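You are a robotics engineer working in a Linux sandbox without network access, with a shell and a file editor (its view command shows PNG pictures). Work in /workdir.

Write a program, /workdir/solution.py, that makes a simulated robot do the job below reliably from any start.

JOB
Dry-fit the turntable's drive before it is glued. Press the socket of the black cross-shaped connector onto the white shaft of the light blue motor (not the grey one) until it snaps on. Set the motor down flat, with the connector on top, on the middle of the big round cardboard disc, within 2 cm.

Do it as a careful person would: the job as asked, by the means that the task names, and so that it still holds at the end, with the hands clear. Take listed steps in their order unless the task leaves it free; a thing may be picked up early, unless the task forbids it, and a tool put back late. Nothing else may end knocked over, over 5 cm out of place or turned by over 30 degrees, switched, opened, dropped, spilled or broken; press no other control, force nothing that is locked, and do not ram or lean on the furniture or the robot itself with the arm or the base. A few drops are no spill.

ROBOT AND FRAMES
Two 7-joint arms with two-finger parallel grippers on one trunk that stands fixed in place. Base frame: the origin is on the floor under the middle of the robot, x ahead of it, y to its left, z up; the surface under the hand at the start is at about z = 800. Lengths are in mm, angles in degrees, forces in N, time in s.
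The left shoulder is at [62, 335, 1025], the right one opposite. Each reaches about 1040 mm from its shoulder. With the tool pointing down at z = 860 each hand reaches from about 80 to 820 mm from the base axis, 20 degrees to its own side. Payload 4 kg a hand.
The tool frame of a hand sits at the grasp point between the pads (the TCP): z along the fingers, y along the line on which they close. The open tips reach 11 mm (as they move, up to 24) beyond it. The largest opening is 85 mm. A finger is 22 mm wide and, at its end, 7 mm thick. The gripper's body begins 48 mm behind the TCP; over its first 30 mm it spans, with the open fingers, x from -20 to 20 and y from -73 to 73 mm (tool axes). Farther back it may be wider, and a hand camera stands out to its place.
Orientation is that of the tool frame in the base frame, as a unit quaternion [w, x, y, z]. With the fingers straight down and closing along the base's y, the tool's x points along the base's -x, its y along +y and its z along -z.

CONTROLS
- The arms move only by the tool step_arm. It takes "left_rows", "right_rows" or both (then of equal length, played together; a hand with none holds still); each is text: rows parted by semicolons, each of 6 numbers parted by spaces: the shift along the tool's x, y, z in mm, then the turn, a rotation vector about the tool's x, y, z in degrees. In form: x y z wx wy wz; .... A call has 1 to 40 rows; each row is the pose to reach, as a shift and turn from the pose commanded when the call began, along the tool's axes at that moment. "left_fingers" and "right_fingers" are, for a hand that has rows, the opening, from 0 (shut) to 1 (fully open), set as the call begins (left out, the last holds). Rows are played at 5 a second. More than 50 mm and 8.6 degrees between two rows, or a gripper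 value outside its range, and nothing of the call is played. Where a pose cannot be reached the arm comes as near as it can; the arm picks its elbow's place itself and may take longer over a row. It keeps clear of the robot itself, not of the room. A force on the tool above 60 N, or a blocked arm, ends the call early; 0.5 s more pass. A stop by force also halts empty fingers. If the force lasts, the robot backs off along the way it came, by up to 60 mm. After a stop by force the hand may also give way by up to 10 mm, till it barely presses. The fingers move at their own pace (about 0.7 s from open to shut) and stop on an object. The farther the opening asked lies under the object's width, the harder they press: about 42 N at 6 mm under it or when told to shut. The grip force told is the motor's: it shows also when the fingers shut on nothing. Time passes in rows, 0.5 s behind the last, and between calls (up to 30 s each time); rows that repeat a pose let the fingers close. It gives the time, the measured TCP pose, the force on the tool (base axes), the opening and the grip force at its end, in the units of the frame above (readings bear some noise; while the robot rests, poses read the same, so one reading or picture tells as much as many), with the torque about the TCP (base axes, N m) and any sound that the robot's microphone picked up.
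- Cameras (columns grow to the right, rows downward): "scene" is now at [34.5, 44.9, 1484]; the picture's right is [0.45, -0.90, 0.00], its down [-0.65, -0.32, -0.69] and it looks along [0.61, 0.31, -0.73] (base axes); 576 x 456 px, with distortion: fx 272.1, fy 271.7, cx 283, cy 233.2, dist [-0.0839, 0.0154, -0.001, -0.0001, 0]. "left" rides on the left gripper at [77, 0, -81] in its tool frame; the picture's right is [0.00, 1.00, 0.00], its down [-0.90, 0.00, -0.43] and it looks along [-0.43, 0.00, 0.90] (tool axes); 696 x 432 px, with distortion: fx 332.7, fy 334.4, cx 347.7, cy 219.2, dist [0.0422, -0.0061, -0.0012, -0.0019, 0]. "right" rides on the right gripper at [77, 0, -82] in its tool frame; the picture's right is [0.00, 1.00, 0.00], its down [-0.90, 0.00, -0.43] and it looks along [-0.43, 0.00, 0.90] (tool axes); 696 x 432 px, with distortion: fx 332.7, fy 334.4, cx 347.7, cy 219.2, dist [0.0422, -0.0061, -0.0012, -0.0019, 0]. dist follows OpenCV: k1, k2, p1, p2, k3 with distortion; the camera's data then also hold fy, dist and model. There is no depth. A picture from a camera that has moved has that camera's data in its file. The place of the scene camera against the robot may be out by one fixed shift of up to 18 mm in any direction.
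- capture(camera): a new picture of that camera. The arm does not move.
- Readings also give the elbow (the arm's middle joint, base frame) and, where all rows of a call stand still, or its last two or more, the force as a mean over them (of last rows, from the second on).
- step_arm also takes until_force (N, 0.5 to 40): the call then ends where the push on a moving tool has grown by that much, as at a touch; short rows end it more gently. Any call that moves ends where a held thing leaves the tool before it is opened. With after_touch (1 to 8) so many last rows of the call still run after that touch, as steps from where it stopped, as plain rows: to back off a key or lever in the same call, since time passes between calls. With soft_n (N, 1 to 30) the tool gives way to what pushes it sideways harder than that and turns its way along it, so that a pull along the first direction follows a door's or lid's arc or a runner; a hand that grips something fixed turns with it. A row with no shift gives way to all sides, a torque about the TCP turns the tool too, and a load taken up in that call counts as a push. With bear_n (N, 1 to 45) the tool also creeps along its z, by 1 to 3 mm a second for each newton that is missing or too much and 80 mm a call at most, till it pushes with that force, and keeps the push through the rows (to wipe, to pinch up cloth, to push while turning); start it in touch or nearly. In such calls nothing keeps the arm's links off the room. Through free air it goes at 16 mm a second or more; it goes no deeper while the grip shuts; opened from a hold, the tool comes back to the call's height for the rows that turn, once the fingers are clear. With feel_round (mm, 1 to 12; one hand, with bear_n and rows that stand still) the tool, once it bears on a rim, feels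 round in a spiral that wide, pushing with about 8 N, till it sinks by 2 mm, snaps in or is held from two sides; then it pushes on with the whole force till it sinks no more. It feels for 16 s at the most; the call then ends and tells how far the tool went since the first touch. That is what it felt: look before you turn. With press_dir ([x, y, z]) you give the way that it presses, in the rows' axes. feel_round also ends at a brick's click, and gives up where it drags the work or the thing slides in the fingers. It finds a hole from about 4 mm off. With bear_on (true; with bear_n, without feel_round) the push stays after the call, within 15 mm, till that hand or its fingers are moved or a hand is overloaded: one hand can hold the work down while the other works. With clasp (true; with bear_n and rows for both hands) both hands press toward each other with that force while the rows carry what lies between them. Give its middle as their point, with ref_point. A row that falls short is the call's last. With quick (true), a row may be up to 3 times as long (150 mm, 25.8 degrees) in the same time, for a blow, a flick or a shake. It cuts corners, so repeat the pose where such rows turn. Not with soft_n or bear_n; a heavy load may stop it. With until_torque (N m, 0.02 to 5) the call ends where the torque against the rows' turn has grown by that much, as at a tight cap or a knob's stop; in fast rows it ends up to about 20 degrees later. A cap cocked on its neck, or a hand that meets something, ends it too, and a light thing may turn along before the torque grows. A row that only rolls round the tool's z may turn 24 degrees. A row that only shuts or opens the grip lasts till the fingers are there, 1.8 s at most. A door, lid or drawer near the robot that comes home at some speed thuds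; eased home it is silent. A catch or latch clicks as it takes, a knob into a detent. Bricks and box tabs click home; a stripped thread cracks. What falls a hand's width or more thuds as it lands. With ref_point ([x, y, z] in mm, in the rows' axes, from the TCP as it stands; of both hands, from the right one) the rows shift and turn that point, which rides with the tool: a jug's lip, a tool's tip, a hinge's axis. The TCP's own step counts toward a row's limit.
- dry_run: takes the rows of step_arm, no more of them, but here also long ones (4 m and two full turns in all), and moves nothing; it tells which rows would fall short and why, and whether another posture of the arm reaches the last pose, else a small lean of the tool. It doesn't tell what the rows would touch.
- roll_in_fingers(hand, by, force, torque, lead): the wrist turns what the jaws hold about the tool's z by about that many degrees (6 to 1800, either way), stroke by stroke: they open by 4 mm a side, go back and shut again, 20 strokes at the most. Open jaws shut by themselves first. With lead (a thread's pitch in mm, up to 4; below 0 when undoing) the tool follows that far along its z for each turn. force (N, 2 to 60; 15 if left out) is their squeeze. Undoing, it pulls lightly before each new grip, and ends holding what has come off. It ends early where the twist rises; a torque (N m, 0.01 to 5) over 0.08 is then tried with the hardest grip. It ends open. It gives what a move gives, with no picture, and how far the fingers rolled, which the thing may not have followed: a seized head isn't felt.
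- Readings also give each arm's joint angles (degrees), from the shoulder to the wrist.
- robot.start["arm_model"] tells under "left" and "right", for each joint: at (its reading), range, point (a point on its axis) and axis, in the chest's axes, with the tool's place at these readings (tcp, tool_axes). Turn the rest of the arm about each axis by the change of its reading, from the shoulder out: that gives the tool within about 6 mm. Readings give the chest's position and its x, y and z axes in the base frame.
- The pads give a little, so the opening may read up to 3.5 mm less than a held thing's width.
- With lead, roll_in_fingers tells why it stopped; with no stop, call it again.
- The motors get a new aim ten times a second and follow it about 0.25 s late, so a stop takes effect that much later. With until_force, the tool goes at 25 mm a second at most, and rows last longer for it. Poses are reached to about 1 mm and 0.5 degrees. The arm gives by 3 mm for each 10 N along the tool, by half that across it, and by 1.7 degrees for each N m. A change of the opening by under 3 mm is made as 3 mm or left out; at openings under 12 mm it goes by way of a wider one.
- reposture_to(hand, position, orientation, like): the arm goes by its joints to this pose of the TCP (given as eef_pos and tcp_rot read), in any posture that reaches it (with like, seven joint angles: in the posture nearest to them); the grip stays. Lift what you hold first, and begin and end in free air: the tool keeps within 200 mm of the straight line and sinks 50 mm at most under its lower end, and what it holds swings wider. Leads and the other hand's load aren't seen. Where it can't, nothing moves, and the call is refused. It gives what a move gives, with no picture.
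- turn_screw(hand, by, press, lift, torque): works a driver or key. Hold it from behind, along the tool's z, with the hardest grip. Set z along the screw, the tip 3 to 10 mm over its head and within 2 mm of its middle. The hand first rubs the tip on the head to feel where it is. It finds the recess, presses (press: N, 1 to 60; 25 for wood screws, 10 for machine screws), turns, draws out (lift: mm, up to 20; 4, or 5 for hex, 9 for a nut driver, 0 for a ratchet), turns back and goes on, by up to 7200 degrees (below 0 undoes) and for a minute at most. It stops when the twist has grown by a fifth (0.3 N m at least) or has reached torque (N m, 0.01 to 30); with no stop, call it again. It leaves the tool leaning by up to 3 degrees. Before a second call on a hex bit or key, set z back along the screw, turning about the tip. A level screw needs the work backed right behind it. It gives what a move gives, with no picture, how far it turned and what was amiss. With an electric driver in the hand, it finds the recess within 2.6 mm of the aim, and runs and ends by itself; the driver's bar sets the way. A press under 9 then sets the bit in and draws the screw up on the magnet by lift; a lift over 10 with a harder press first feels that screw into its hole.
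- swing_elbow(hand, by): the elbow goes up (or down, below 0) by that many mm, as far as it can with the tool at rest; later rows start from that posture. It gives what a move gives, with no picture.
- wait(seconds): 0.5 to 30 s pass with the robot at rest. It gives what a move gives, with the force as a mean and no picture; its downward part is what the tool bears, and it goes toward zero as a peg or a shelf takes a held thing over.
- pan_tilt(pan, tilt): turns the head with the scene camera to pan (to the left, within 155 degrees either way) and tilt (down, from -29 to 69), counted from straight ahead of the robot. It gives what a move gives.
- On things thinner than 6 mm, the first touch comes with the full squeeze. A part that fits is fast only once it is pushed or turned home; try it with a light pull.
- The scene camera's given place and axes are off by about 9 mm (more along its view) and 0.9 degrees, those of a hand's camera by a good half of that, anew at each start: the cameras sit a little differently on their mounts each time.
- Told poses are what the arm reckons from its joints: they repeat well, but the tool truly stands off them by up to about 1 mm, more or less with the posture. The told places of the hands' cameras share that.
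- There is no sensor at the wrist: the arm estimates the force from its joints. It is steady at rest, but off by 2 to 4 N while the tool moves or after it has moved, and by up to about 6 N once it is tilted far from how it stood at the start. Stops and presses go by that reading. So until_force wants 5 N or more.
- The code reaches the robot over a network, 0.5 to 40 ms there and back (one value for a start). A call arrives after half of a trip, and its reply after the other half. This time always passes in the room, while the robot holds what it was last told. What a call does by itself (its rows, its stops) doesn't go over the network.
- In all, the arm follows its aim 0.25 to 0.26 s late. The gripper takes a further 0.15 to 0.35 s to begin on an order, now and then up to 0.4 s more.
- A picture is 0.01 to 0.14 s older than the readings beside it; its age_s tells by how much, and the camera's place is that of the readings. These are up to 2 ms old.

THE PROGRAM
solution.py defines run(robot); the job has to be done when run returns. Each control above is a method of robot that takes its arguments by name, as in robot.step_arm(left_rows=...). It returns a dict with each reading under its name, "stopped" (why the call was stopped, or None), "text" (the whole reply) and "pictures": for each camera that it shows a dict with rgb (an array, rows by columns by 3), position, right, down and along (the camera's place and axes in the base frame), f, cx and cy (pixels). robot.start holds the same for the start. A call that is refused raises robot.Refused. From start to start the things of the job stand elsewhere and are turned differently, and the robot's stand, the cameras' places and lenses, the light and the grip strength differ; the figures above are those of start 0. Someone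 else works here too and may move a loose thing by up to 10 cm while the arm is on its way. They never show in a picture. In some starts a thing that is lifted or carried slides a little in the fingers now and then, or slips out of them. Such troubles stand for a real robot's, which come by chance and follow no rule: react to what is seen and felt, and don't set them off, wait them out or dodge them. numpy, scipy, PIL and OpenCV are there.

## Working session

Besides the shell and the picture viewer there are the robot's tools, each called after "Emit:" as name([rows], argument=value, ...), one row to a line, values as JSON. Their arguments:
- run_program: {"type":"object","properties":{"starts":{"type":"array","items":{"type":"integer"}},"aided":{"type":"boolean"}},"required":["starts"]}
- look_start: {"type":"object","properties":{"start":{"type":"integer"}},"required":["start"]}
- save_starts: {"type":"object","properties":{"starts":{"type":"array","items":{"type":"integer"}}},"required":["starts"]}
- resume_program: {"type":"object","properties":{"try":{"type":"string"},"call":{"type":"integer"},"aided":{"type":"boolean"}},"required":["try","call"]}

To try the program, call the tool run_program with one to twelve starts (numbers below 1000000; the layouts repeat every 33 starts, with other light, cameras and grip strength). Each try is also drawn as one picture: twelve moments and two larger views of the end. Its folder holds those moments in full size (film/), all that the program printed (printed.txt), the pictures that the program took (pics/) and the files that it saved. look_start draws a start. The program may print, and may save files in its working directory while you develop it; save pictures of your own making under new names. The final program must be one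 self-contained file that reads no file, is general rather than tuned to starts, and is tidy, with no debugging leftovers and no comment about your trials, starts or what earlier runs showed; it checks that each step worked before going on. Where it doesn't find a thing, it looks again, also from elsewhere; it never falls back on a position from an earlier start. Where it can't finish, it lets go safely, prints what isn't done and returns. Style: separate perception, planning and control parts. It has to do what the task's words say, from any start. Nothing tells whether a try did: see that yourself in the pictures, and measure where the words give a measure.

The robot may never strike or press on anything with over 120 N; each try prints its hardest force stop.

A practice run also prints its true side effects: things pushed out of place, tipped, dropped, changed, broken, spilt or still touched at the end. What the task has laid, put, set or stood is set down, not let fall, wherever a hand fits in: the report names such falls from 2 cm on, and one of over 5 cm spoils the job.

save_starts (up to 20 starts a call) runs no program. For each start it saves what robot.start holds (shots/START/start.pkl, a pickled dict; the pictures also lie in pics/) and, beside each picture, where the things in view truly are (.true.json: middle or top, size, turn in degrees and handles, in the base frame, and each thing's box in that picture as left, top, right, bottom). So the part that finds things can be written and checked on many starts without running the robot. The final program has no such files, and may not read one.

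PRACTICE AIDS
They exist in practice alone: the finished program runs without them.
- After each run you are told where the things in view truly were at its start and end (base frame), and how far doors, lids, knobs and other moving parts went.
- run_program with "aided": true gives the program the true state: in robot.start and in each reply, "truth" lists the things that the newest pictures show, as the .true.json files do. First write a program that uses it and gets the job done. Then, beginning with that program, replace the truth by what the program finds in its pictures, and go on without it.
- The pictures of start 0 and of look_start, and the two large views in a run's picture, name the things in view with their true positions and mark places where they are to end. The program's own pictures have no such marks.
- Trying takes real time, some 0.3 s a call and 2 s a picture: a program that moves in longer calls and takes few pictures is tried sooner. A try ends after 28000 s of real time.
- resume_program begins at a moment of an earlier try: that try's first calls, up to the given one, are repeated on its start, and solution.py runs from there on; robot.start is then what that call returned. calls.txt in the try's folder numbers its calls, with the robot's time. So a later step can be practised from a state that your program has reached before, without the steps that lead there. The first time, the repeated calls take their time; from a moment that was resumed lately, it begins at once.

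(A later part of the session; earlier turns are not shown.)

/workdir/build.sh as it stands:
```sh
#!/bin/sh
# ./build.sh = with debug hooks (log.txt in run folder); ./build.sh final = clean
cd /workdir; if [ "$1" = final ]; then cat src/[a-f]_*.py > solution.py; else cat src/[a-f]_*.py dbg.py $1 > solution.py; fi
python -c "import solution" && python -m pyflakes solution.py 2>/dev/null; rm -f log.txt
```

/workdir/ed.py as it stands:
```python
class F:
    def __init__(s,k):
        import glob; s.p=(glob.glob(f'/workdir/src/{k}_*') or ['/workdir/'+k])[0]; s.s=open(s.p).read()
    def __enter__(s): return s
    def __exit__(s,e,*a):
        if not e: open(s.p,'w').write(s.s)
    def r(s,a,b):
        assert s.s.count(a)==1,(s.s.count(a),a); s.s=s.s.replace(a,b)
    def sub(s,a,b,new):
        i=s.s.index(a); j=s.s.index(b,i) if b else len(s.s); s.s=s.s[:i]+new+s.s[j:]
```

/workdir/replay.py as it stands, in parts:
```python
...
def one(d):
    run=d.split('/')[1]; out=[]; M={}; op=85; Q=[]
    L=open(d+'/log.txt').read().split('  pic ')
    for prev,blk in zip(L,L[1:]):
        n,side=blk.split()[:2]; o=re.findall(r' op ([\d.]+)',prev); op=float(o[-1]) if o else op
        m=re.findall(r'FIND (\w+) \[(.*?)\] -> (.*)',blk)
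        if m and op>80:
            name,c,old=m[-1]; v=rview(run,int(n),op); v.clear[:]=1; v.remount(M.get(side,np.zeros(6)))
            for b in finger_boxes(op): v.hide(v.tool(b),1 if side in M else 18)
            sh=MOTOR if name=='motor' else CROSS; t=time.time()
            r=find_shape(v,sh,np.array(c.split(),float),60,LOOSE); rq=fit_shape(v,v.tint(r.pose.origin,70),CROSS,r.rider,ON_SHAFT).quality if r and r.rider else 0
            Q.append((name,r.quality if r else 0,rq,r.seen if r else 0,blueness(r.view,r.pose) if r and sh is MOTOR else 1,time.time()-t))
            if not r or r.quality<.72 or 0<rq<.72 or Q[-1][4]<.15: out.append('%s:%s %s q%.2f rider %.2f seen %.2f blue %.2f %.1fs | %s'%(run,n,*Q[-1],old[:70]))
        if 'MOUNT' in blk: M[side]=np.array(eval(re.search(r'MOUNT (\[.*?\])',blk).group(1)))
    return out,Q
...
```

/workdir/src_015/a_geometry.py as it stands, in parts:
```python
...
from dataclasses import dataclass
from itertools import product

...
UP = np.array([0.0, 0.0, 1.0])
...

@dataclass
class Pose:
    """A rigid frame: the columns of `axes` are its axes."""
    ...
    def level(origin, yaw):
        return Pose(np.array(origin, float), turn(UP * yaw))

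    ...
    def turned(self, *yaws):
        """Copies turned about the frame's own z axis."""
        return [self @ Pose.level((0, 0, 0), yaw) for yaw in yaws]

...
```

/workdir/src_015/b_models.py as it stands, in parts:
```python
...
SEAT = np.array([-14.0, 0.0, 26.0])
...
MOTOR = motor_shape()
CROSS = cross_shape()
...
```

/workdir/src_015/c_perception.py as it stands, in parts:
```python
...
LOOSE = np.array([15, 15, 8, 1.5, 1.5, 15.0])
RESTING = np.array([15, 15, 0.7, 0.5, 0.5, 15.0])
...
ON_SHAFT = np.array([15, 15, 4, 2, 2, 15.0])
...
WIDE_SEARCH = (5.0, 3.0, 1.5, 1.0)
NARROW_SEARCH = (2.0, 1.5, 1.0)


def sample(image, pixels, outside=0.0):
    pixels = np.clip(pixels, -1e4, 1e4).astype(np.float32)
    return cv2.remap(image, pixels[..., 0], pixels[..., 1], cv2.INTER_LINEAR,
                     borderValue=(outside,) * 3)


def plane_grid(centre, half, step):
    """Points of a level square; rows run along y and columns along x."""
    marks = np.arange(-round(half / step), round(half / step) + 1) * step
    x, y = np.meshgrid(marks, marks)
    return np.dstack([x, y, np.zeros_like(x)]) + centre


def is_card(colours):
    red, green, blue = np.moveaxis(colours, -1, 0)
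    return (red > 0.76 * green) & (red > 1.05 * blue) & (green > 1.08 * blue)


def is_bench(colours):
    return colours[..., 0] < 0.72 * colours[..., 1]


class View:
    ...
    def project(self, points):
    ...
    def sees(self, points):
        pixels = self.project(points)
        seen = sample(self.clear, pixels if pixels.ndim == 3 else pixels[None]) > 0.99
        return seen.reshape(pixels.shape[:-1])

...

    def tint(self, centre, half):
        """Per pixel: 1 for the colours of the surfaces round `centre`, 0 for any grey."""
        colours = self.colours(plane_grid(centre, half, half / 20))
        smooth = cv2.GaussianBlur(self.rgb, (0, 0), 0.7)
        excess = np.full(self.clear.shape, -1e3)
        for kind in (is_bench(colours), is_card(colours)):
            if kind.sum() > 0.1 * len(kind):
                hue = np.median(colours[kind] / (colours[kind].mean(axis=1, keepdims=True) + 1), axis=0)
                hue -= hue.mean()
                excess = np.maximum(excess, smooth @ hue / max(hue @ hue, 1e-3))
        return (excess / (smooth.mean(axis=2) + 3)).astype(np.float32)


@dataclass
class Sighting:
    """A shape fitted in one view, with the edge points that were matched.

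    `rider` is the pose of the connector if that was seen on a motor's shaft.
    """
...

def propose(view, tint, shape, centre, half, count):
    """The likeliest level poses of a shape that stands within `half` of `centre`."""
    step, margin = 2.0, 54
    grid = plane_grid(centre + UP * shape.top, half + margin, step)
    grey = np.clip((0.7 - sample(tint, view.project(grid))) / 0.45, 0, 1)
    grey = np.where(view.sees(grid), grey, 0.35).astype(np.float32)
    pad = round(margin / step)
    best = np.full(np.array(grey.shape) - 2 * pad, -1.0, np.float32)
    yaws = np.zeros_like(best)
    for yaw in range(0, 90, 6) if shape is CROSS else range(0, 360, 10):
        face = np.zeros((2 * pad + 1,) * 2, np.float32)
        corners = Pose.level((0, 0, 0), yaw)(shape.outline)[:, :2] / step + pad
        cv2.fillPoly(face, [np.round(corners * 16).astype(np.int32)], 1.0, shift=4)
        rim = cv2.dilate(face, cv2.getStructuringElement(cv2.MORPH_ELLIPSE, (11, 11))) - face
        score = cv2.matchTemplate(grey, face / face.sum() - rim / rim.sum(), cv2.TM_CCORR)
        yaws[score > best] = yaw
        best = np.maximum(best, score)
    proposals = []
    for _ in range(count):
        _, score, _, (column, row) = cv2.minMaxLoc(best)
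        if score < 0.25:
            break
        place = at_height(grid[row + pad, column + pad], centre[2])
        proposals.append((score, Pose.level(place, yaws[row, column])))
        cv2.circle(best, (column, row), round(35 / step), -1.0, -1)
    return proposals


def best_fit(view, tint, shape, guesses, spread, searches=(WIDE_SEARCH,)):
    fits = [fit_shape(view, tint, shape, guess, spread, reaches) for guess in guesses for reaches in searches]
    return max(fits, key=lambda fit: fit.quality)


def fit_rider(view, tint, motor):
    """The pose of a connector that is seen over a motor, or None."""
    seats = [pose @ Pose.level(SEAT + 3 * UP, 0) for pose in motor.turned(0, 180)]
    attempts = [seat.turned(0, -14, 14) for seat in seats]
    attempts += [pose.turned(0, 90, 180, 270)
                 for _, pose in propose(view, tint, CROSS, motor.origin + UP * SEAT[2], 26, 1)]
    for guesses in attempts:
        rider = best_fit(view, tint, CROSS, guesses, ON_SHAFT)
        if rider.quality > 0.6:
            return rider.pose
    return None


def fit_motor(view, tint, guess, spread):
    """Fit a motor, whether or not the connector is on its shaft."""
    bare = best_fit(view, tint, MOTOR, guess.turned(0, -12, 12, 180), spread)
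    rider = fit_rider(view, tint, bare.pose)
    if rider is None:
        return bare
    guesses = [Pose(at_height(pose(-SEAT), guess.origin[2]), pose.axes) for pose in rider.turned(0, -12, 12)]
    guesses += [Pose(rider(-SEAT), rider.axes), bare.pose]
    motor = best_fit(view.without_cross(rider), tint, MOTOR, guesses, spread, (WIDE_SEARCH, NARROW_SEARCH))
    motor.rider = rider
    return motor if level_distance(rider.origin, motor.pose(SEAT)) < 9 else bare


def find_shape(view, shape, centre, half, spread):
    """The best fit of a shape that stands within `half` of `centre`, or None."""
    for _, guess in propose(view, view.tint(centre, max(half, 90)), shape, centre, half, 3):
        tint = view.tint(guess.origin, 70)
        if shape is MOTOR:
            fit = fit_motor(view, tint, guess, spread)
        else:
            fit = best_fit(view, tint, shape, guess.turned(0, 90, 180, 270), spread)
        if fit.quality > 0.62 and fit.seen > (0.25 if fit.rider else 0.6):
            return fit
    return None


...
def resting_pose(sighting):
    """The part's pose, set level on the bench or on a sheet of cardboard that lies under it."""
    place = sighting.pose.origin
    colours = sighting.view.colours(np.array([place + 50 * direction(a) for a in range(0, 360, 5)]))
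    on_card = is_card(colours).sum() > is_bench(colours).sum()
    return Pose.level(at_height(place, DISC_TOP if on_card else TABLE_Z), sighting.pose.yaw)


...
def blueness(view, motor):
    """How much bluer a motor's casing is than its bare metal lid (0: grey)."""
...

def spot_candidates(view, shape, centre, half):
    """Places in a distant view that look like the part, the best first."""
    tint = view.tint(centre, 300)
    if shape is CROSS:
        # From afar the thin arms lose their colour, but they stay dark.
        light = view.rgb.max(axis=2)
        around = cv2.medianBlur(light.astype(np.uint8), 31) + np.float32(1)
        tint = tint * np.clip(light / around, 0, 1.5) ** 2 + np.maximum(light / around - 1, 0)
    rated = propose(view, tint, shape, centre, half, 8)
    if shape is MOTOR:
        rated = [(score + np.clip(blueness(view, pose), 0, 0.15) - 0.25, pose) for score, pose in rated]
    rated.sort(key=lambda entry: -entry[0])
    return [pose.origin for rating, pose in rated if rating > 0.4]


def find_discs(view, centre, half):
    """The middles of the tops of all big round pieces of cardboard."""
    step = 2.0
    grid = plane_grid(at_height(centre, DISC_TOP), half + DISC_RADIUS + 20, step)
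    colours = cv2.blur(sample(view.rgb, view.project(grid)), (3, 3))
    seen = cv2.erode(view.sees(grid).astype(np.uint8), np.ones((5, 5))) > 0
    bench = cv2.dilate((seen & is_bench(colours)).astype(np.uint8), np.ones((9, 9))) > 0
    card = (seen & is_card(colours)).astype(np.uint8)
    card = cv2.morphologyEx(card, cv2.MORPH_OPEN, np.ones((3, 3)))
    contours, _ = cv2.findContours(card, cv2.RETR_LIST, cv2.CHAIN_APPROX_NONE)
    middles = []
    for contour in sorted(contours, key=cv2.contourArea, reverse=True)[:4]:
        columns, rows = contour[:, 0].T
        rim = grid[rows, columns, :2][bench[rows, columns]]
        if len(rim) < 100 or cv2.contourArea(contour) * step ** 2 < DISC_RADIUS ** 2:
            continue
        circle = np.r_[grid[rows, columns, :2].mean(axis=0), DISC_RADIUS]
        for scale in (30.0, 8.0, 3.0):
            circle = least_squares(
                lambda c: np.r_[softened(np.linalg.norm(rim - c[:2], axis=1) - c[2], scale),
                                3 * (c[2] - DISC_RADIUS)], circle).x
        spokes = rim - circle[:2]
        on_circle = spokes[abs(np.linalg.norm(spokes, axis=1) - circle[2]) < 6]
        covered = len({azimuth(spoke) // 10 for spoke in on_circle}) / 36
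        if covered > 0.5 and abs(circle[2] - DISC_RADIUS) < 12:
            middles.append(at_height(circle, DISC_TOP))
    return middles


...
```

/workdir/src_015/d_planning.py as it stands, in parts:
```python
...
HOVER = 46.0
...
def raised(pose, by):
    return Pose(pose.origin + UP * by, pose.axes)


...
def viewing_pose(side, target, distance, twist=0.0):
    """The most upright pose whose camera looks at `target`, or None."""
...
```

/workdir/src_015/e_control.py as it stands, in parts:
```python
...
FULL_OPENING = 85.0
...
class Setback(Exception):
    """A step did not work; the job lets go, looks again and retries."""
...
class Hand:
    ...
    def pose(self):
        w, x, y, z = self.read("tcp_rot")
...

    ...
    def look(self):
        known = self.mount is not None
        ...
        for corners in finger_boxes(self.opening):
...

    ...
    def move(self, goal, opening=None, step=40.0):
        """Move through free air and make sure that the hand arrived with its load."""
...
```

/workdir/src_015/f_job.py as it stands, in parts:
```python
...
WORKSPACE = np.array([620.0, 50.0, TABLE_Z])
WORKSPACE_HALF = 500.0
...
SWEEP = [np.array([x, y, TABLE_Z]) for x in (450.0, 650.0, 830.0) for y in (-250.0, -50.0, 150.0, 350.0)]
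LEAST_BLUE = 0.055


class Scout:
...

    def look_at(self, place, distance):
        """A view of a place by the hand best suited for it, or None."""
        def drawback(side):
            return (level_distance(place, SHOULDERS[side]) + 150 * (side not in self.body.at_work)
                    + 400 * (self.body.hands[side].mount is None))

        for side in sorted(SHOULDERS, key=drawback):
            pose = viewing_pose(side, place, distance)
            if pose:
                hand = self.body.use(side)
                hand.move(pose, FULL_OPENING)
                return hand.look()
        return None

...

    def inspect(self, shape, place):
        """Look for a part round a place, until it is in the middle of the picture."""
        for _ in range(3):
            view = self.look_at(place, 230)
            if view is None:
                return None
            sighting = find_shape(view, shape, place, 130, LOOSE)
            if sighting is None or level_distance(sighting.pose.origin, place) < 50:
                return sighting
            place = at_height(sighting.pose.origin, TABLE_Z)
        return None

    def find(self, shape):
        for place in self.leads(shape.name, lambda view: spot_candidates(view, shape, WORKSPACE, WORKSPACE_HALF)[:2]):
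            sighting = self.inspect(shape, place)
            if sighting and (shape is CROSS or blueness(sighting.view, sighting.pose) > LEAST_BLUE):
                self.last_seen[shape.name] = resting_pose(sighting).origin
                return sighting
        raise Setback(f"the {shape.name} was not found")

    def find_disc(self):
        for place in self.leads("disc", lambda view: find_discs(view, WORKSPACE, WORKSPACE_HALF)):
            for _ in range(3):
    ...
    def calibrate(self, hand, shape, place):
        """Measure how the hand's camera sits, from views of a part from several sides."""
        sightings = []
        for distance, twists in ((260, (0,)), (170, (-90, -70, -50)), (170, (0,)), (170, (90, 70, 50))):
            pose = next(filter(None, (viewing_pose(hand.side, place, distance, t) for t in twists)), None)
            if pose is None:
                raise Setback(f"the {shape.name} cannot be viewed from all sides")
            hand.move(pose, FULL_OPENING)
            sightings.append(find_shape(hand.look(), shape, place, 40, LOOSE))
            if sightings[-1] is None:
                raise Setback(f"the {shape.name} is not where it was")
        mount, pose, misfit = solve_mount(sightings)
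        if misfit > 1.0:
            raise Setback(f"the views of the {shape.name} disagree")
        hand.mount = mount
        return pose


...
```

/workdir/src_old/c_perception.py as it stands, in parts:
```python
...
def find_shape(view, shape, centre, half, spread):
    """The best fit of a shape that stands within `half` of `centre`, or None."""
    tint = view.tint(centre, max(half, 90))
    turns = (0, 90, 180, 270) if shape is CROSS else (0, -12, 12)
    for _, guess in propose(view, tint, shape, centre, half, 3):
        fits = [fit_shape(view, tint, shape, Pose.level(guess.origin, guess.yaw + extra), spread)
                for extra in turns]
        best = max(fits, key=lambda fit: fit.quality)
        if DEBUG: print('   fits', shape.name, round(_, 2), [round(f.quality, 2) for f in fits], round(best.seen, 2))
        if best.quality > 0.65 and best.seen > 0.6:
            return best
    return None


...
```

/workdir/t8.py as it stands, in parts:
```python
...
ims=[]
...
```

View /workdir/v/m.png

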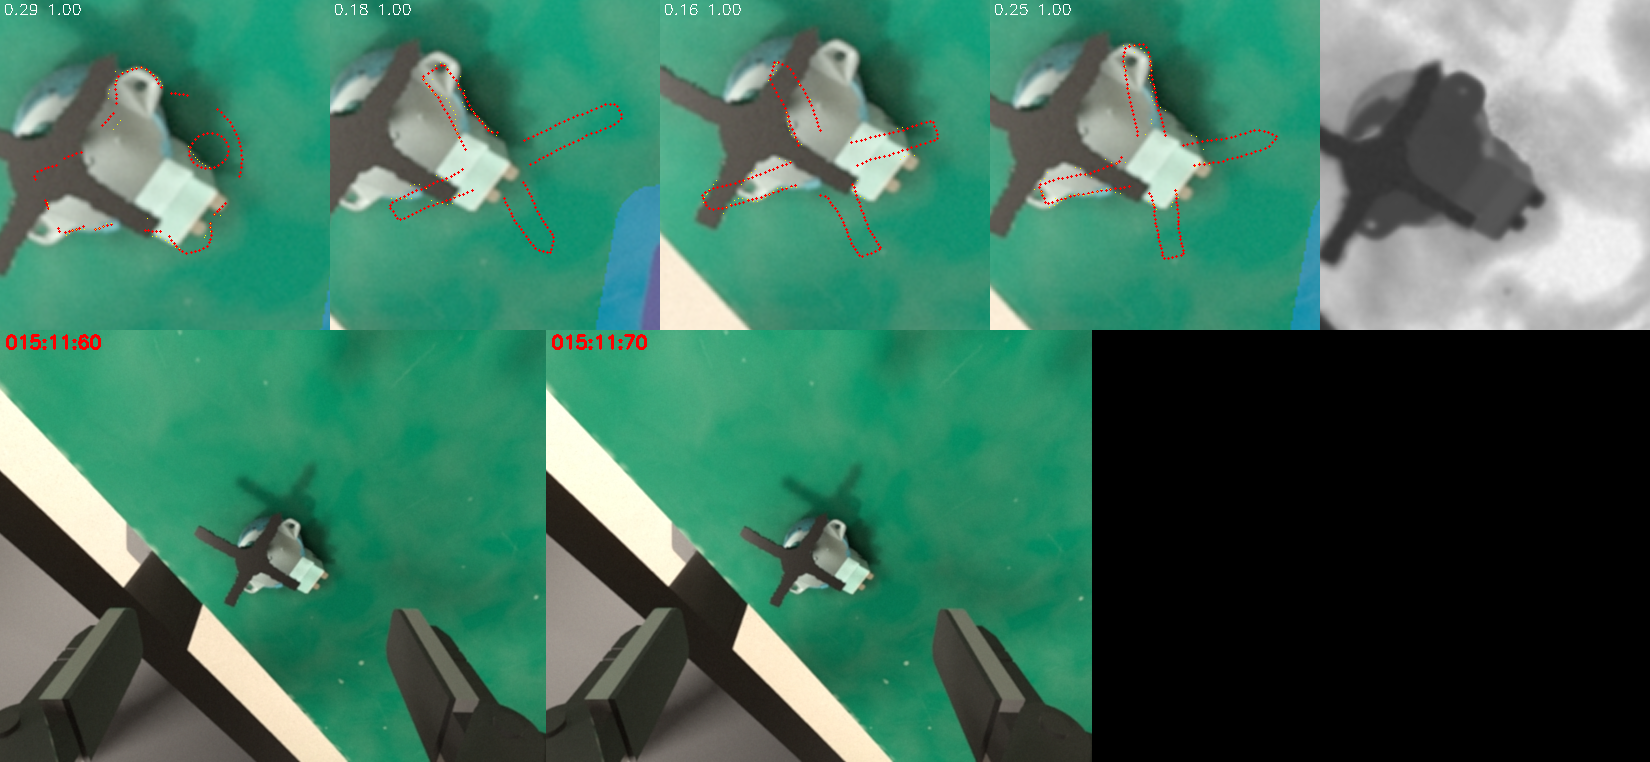

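```bash
cd /workdir && cat > e1.py <<'EOF'
from ed import F
with F('c') as f:
    f.sub('def propose(','    proposals = []','''def propose(view, tint, shape, centre, half, count, ridden=False):
    """The likeliest level poses of a shape within `half` of `centre`, with their scores.

    A `ridden` motor has the connector on its shaft.
    """
    step, margin = 2.0, 64
    grid = plane_grid(centre + UP * shape.top, half + margin, step)
    grey = np.clip((0.7 - sample(tint, view.project(grid))) / 0.45, 0, 1)
    grey = np.where(view.sees(grid), grey, 0.35).astype(np.float32)
    pad = round(margin / step)
    best = np.full(np.array(grey.shape) - 2 * pad, -1.0, np.float32)
    yaws = np.zeros_like(best)
    ray = centre - view.camera.origin
    outlines = [shape.outline] + [CROSS.outline + SEAT] * ridden
    for yaw in range(0, 90, 6) if shape is CROSS else range(0, 360, 10):
        face = np.zeros((2 * pad + 1,) * 2, np.float32)
        for outline in outlines:
            corners = Pose.level(ray / ray[2] * (shape.top - outline[0, 2]), yaw)(outline)
            cv2.fillPoly(face, [np.round((corners[:, :2] / step + pad) * 16).astype(np.int32)], 1.0, shift=4)
        rim = cv2.dilate(face, cv2.getStructuringElement(cv2.MORPH_ELLIPSE, (11, 11))) - face
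        score = cv2.matchTemplate(grey, face / face.sum() - rim / rim.sum(), cv2.TM_CCORR)
        yaws[score > best] = yaw
        best = np.maximum(best, score)
''')
    f.sub('def fit_rider(','def fit_motor','''def fit_rider(view, tint, motors):
    """The pose of a connector that is seen on the shaft of one of these motor poses, or None."""
    for motor in motors:
        seat = motor @ Pose.level(SEAT + 3 * UP, 0)
        rider = best_fit(view, tint, CROSS, seat.turned(0, -14, 14), ON_SHAFT)
        if rider.quality > 0.6:
            return rider.pose
    return None


''')
    f.r("rider = fit_rider(view, tint, bare.pose)","rider = fit_rider(view, tint, [guess, *bare.pose.turned(0, 180)])")
    f.r('''    for _, guess in propose(view, view.tint(centre, max(half, 90)), shape, centre, half, 3):
''','''    tint = view.tint(centre, max(half, 90))
    proposals = propose(view, tint, shape, centre, half, 3)
    if shape is MOTOR:
        proposals += propose(view, tint, shape, centre, half, 2, ridden=True)
    for _, guess in sorted(proposals, key=lambda entry: -entry[0]):
''')
with F('replay.py') as f:
    f.r("np.array(c.split(),float),60,LOOSE)","np.array(c.split(),float)+np.r_[np.random.uniform(-5,5,2),0],60,LOOSE)")
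    f.r("Q[-1][4]<.15","Q[-1][4]<.1")
    f.r("0<rq<.72","0<rq<.69")
EOF
python e1.py && export OMP_NUM_THREADS=1 && time python replay.py 011 014 015
```

```text
011_start0:146 motor q0.00 rider 0.00 seen 0.00 blue 1.00 0.1s | None
014_start4:68 motor q0.00 rider 0.00 seen 0.00 blue 1.00 0.1s | None
015_start12:50 motor q0.88 rider 0.91 seen 0.44 blue 0.06 0.5s | ('[583.8 287.3 801.7] yaw -101.5 tilt 1.3', 'q0.88 s0.44', '[-13.7   0
015_start12:52 motor q0.90 rider 0.85 seen 0.43 blue 0.06 0.6s | ('[582.8 286.9 800.2] yaw -101.5 tilt 0.4', 'q0.90 s0.43', '[-13.7   0
015_start17:27 motor q0.00 rider 0.00 seen 0.00 blue 1.00 0.9s | None
015_start17:102 motor q0.99 rider 0.60 seen 0.66 blue 0.31 0.5s | ('[419.1  26.3 799.9] yaw 13.5 tilt 1.0', 'q0.99 s0.66', '[-14.1  -0. 
cross 99 [0.95 0.95 0.97 0.98 1.  ]
bare 23 [0.   0.   0.89 0.92 0.95]
ridden 169 [0.84 0.85 0.91 0.98 1.  ]
rider 169 [0.6  0.78 0.89 0.94 0.99]
seen 169 [0.28 0.34 0.43 0.52 0.66]
time 291 [0.06 0.15 0.16 0.48 0.93]
real	1m4.220s
user	1m54.012s
sys	0m1.775s
```

```bash
cd /workdir; python t8.py 015:17:102 015:12:50 014:16:100
```

```text
015:17:102
    motor [419.7  26.4 800. ] 10 -> [419.37  26.66 800.11] 13 0.7 q0.70 s1.00
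    connector [405.91  23.97 829.  ] 10 -> [405.85  23.17 826.08] 13 1.2 q0.61 s1.00
    motor [419.09  25.99 800.  ] 13 -> [419.13  26.43 799.95] 13 0.8 q0.99 s0.66
015:12:50
    motor [580.3 289.4 800. ] -100 -> [583.8  287.31 801.77] -102 0.9 q0.62 s1.00
    connector [582.73 303.19 829.  ] -100 -> [585.86 300.53 831.7 ] -102 0.7 q0.94 s1.00
    motor [583.38 286.82 800.  ] -102 -> [583.58 287.3  801.42] -101 1.2 q0.88 s0.44
014:16:100
    motor [521.3 220.6 800. ] 160 -> [521.42 221.   801.41] 158 0.8 q0.59 s1.00
    connector [534.46 215.81 829.  ] 160 -> [534.48 215.81 827.3 ] 158 0.8 q0.72 s1.00
    motor [521.76 221.23 800.  ] 158 -> [521.37 221.19 801.02] 158 0.6 q0.96 s0.54
```

View /workdir/v/m.png

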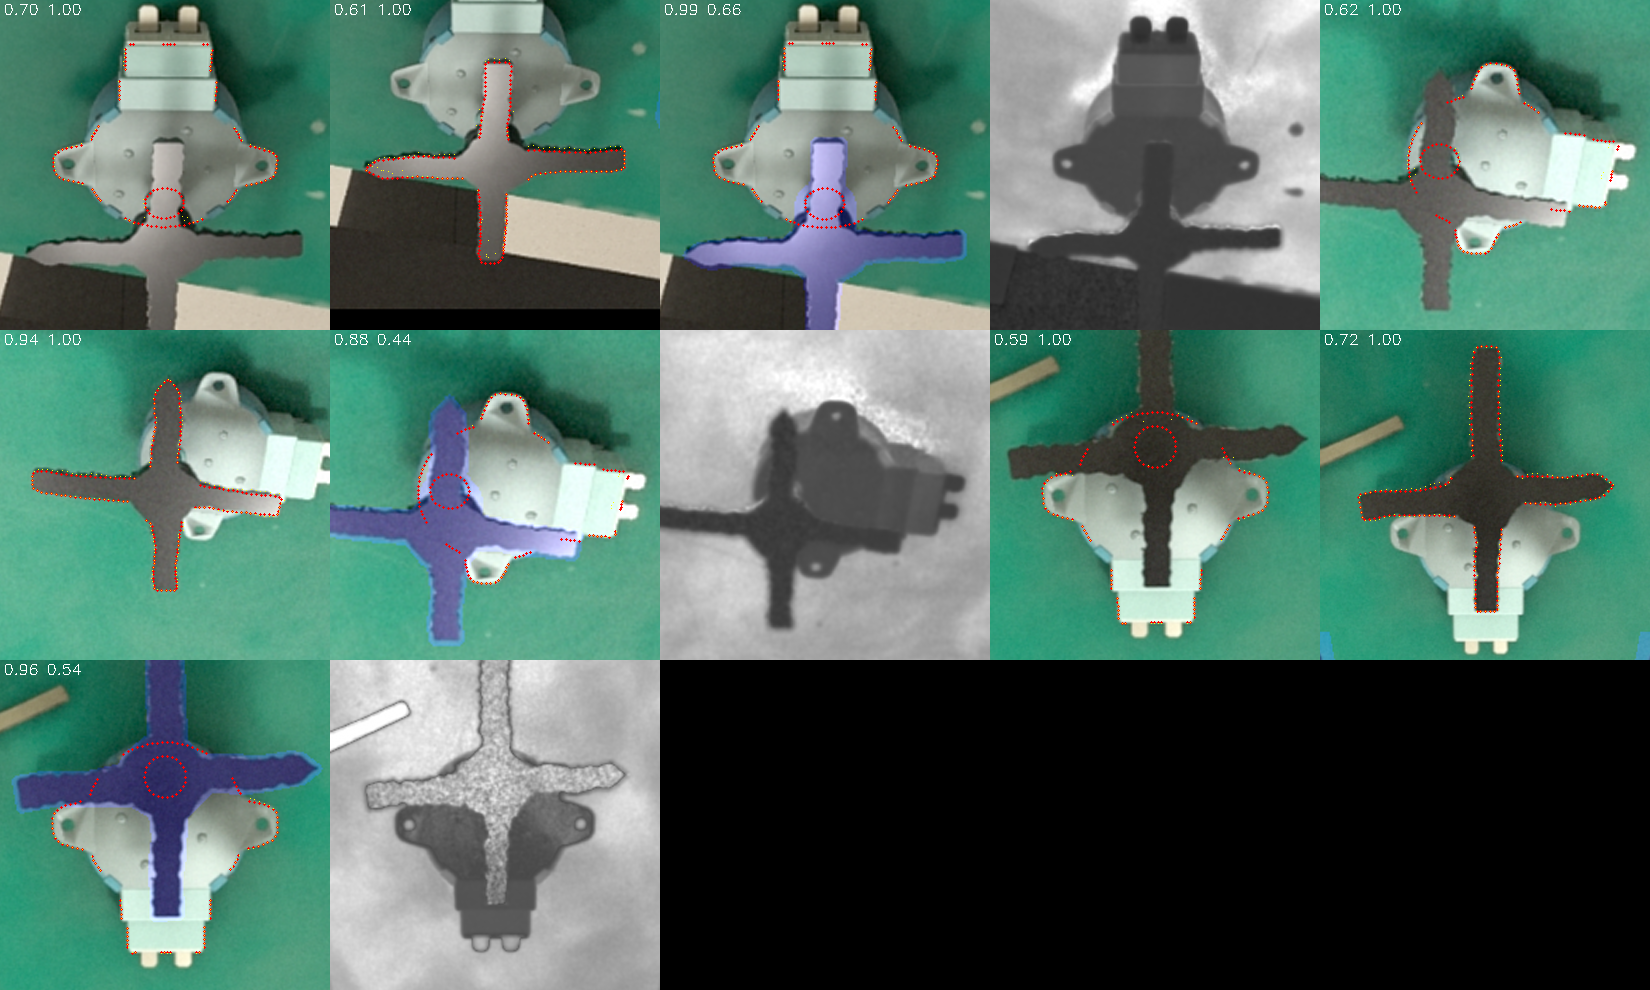

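```bash
cd /workdir && cat > e1.py <<'EOF'
from ed import F
with F('a') as f:
    f.r("from itertools import product","from itertools import cycle, product")
with F('c') as f:
    f.sub('    def tint(','@dataclass\nclass Sighting','''    def tint(self, centre, half):
        """Per pixel: 1 for the colours of the surfaces round `centre`, 0 for any grey."""
        colours = self.colours(plane_grid(centre, half, half / 20))
        smooth = cv2.GaussianBlur(self.rgb, (0, 0), 0.7)
        light = smooth.mean(axis=2) + 3
        excess = np.full(light.shape, -1e3)
        # Black in warm light has the hue of cardboard, so cardboard must also be light.
        for kind, deepest_shade in ((is_bench(colours), 0.01), (is_card(colours), 0.45)):
            if kind.sum() > 0.1 * len(kind):
                lights = colours[kind].mean(axis=1, keepdims=True) + 1
                hue = np.median(colours[kind] / lights, axis=0)
                hue -= hue.mean()
                lit = np.minimum(light / (deepest_shade * np.median(lights)), 1) ** 2
                excess = np.maximum(excess, lit * (smooth @ hue) / max(hue @ hue, 1e-3))
        return (excess / light).astype(np.float32)


''')
    f.sub('def fit_rider(','def fit_motor','''def fit_rider(view, tint, motors):
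    """The pose of a connector that is seen on the shaft of one of these motor poses, or None."""
    seats = [motor @ Pose.level(SEAT + 3 * UP, yaw) for motor in motors for yaw in (0, -14, 14)]
    rider = best_fit(view, tint, CROSS, seats, ON_SHAFT)
    return rider.pose if rider.quality > 0.45 else None


''')
with F('f') as f:
    f.r("def look_at(self, place, distance):","def look_at(self, place, distance, twist=0.0):")
    f.r("pose = viewing_pose(side, place, distance)\n","pose = viewing_pose(side, place, distance, twist) or viewing_pose(side, place, distance)\n")
    f.r("def inspect(self, shape, place):","def inspect(self, shape, place, twist):")
    f.r("self.look_at(place, 230)","self.look_at(place, 230, twist)")
    f.sub('    def find(self, shape):','    def find_disc','''    def find(self, shape):
        leads = self.leads(shape.name, lambda view: spot_candidates(view, shape, WORKSPACE, WORKSPACE_HALF))
        for place, twist in zip(leads, cycle((0, 50, -50))):
            sighting = self.inspect(shape, place, twist)
            if sighting and (shape is CROSS or is_blue_motor(sighting)):
                self.last_seen[shape.name] = resting_pose(sighting).origin
                return sighting
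        raise Setback(f"the {shape.name} was not found")

''')
    f.r("LEAST_BLUE = 0.055\n","CALIBRATION_VIEWS = ((260, (0, 25)), (170, (-90, -70, -50)), (170, (0, -25)), (170, (90, 70, 50)))\n")
    f.sub('        for distance, twists in ((260','        mount, pose, misfit','''        for distance, twists in CALIBRATION_VIEWS:
            for pose in filter(None, (viewing_pose(hand.side, place, distance, twist) for twist in twists)):
                hand.move(pose, FULL_OPENING)
                sighting = find_shape(hand.look(), shape, place, 40, LOOSE)
                if sighting:
                    sightings.append(sighting)
                    break
            else:
                raise Setback(f"the {shape.name} is not seen from all sides")
''')
    f.r('''        for _ in range(3):
            hand.move(raised(pose @ grip, HOVER), FULL_OPENING)
            sighting = find_shape(hand.look(), shape, pose.origin, 40, RESTING)
            if sighting is None:
                break
''','''        height = HOVER
        for _ in range(3):
            hand.move(raised(pose @ grip, height), FULL_OPENING)
            sighting = find_shape(hand.look(), shape, pose.origin, 40, RESTING)
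            if sighting is None:
                height += 25
                continue
''')
with F('c') as f:
    f.r("return [pose.origin for rating, pose in rated if rating > 0.4]","return [pose.origin for rating, pose in rated[:2] if rating > 0.4]")
    f.r('''def spot_candidates(''','''def is_blue_motor(sighting):
    """The connector hides most of the casing, but is only ever put on the blue motor."""
    return sighting.rider is not None or blueness(sighting.view, sighting.pose) > LEAST_BLUE


def spot_candidates(''')
    f.r("NARROW_SEARCH = (2.0, 1.5, 1.0)\n","NARROW_SEARCH = (2.0, 1.5, 1.0)\nLEAST_BLUE = 0.07\n")
with F('replay.py') as f:
    f.r("Q[-1][4]<.1","(Q[-1][4]<.2 and not rq)")
EOF
python e1.py && ./build.sh && export OMP_NUM_THREADS=1 && time python replay.py 011 014 015
```

```text
011_start0:146 motor q0.00 rider 0.00 seen 0.00 blue 1.00 0.1s | None
014_start16:8 motor q0.95 rider 0.00 seen 1.00 blue 0.12 0.4s | ('[423.  320.4 798. ] yaw 160.8 tilt 0.0', 'q0.95 s1.00', None, 'blue 
014_start4:68 motor q0.00 rider 0.00 seen 0.00 blue 1.00 0.1s | None
015_start17:27 motor q0.00 rider 0.00 seen 0.00 blue 1.00 1.5s | None
015_start17:102 motor q0.99 rider 0.60 seen 0.66 blue 0.31 0.7s | ('[419.1  26.3 799.9] yaw 13.5 tilt 1.0', 'q0.99 s0.66', '[-14.1  -0. 
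cross 99 [0.94 0.95 0.97 0.98 1.  ]
bare 23 [0.   0.   0.89 0.92 0.95]
ridden 169 [0.84 0.85 0.91 0.98 1.  ]
rider 169 [0.6  0.77 0.89 0.94 0.99]
seen 169 [0.29 0.34 0.43 0.52 0.66]
time 291 [0.07 0.14 0.16 0.6  1.49]
real	1m16.116s
user	2m17.834s
sys	0m1.652s
```

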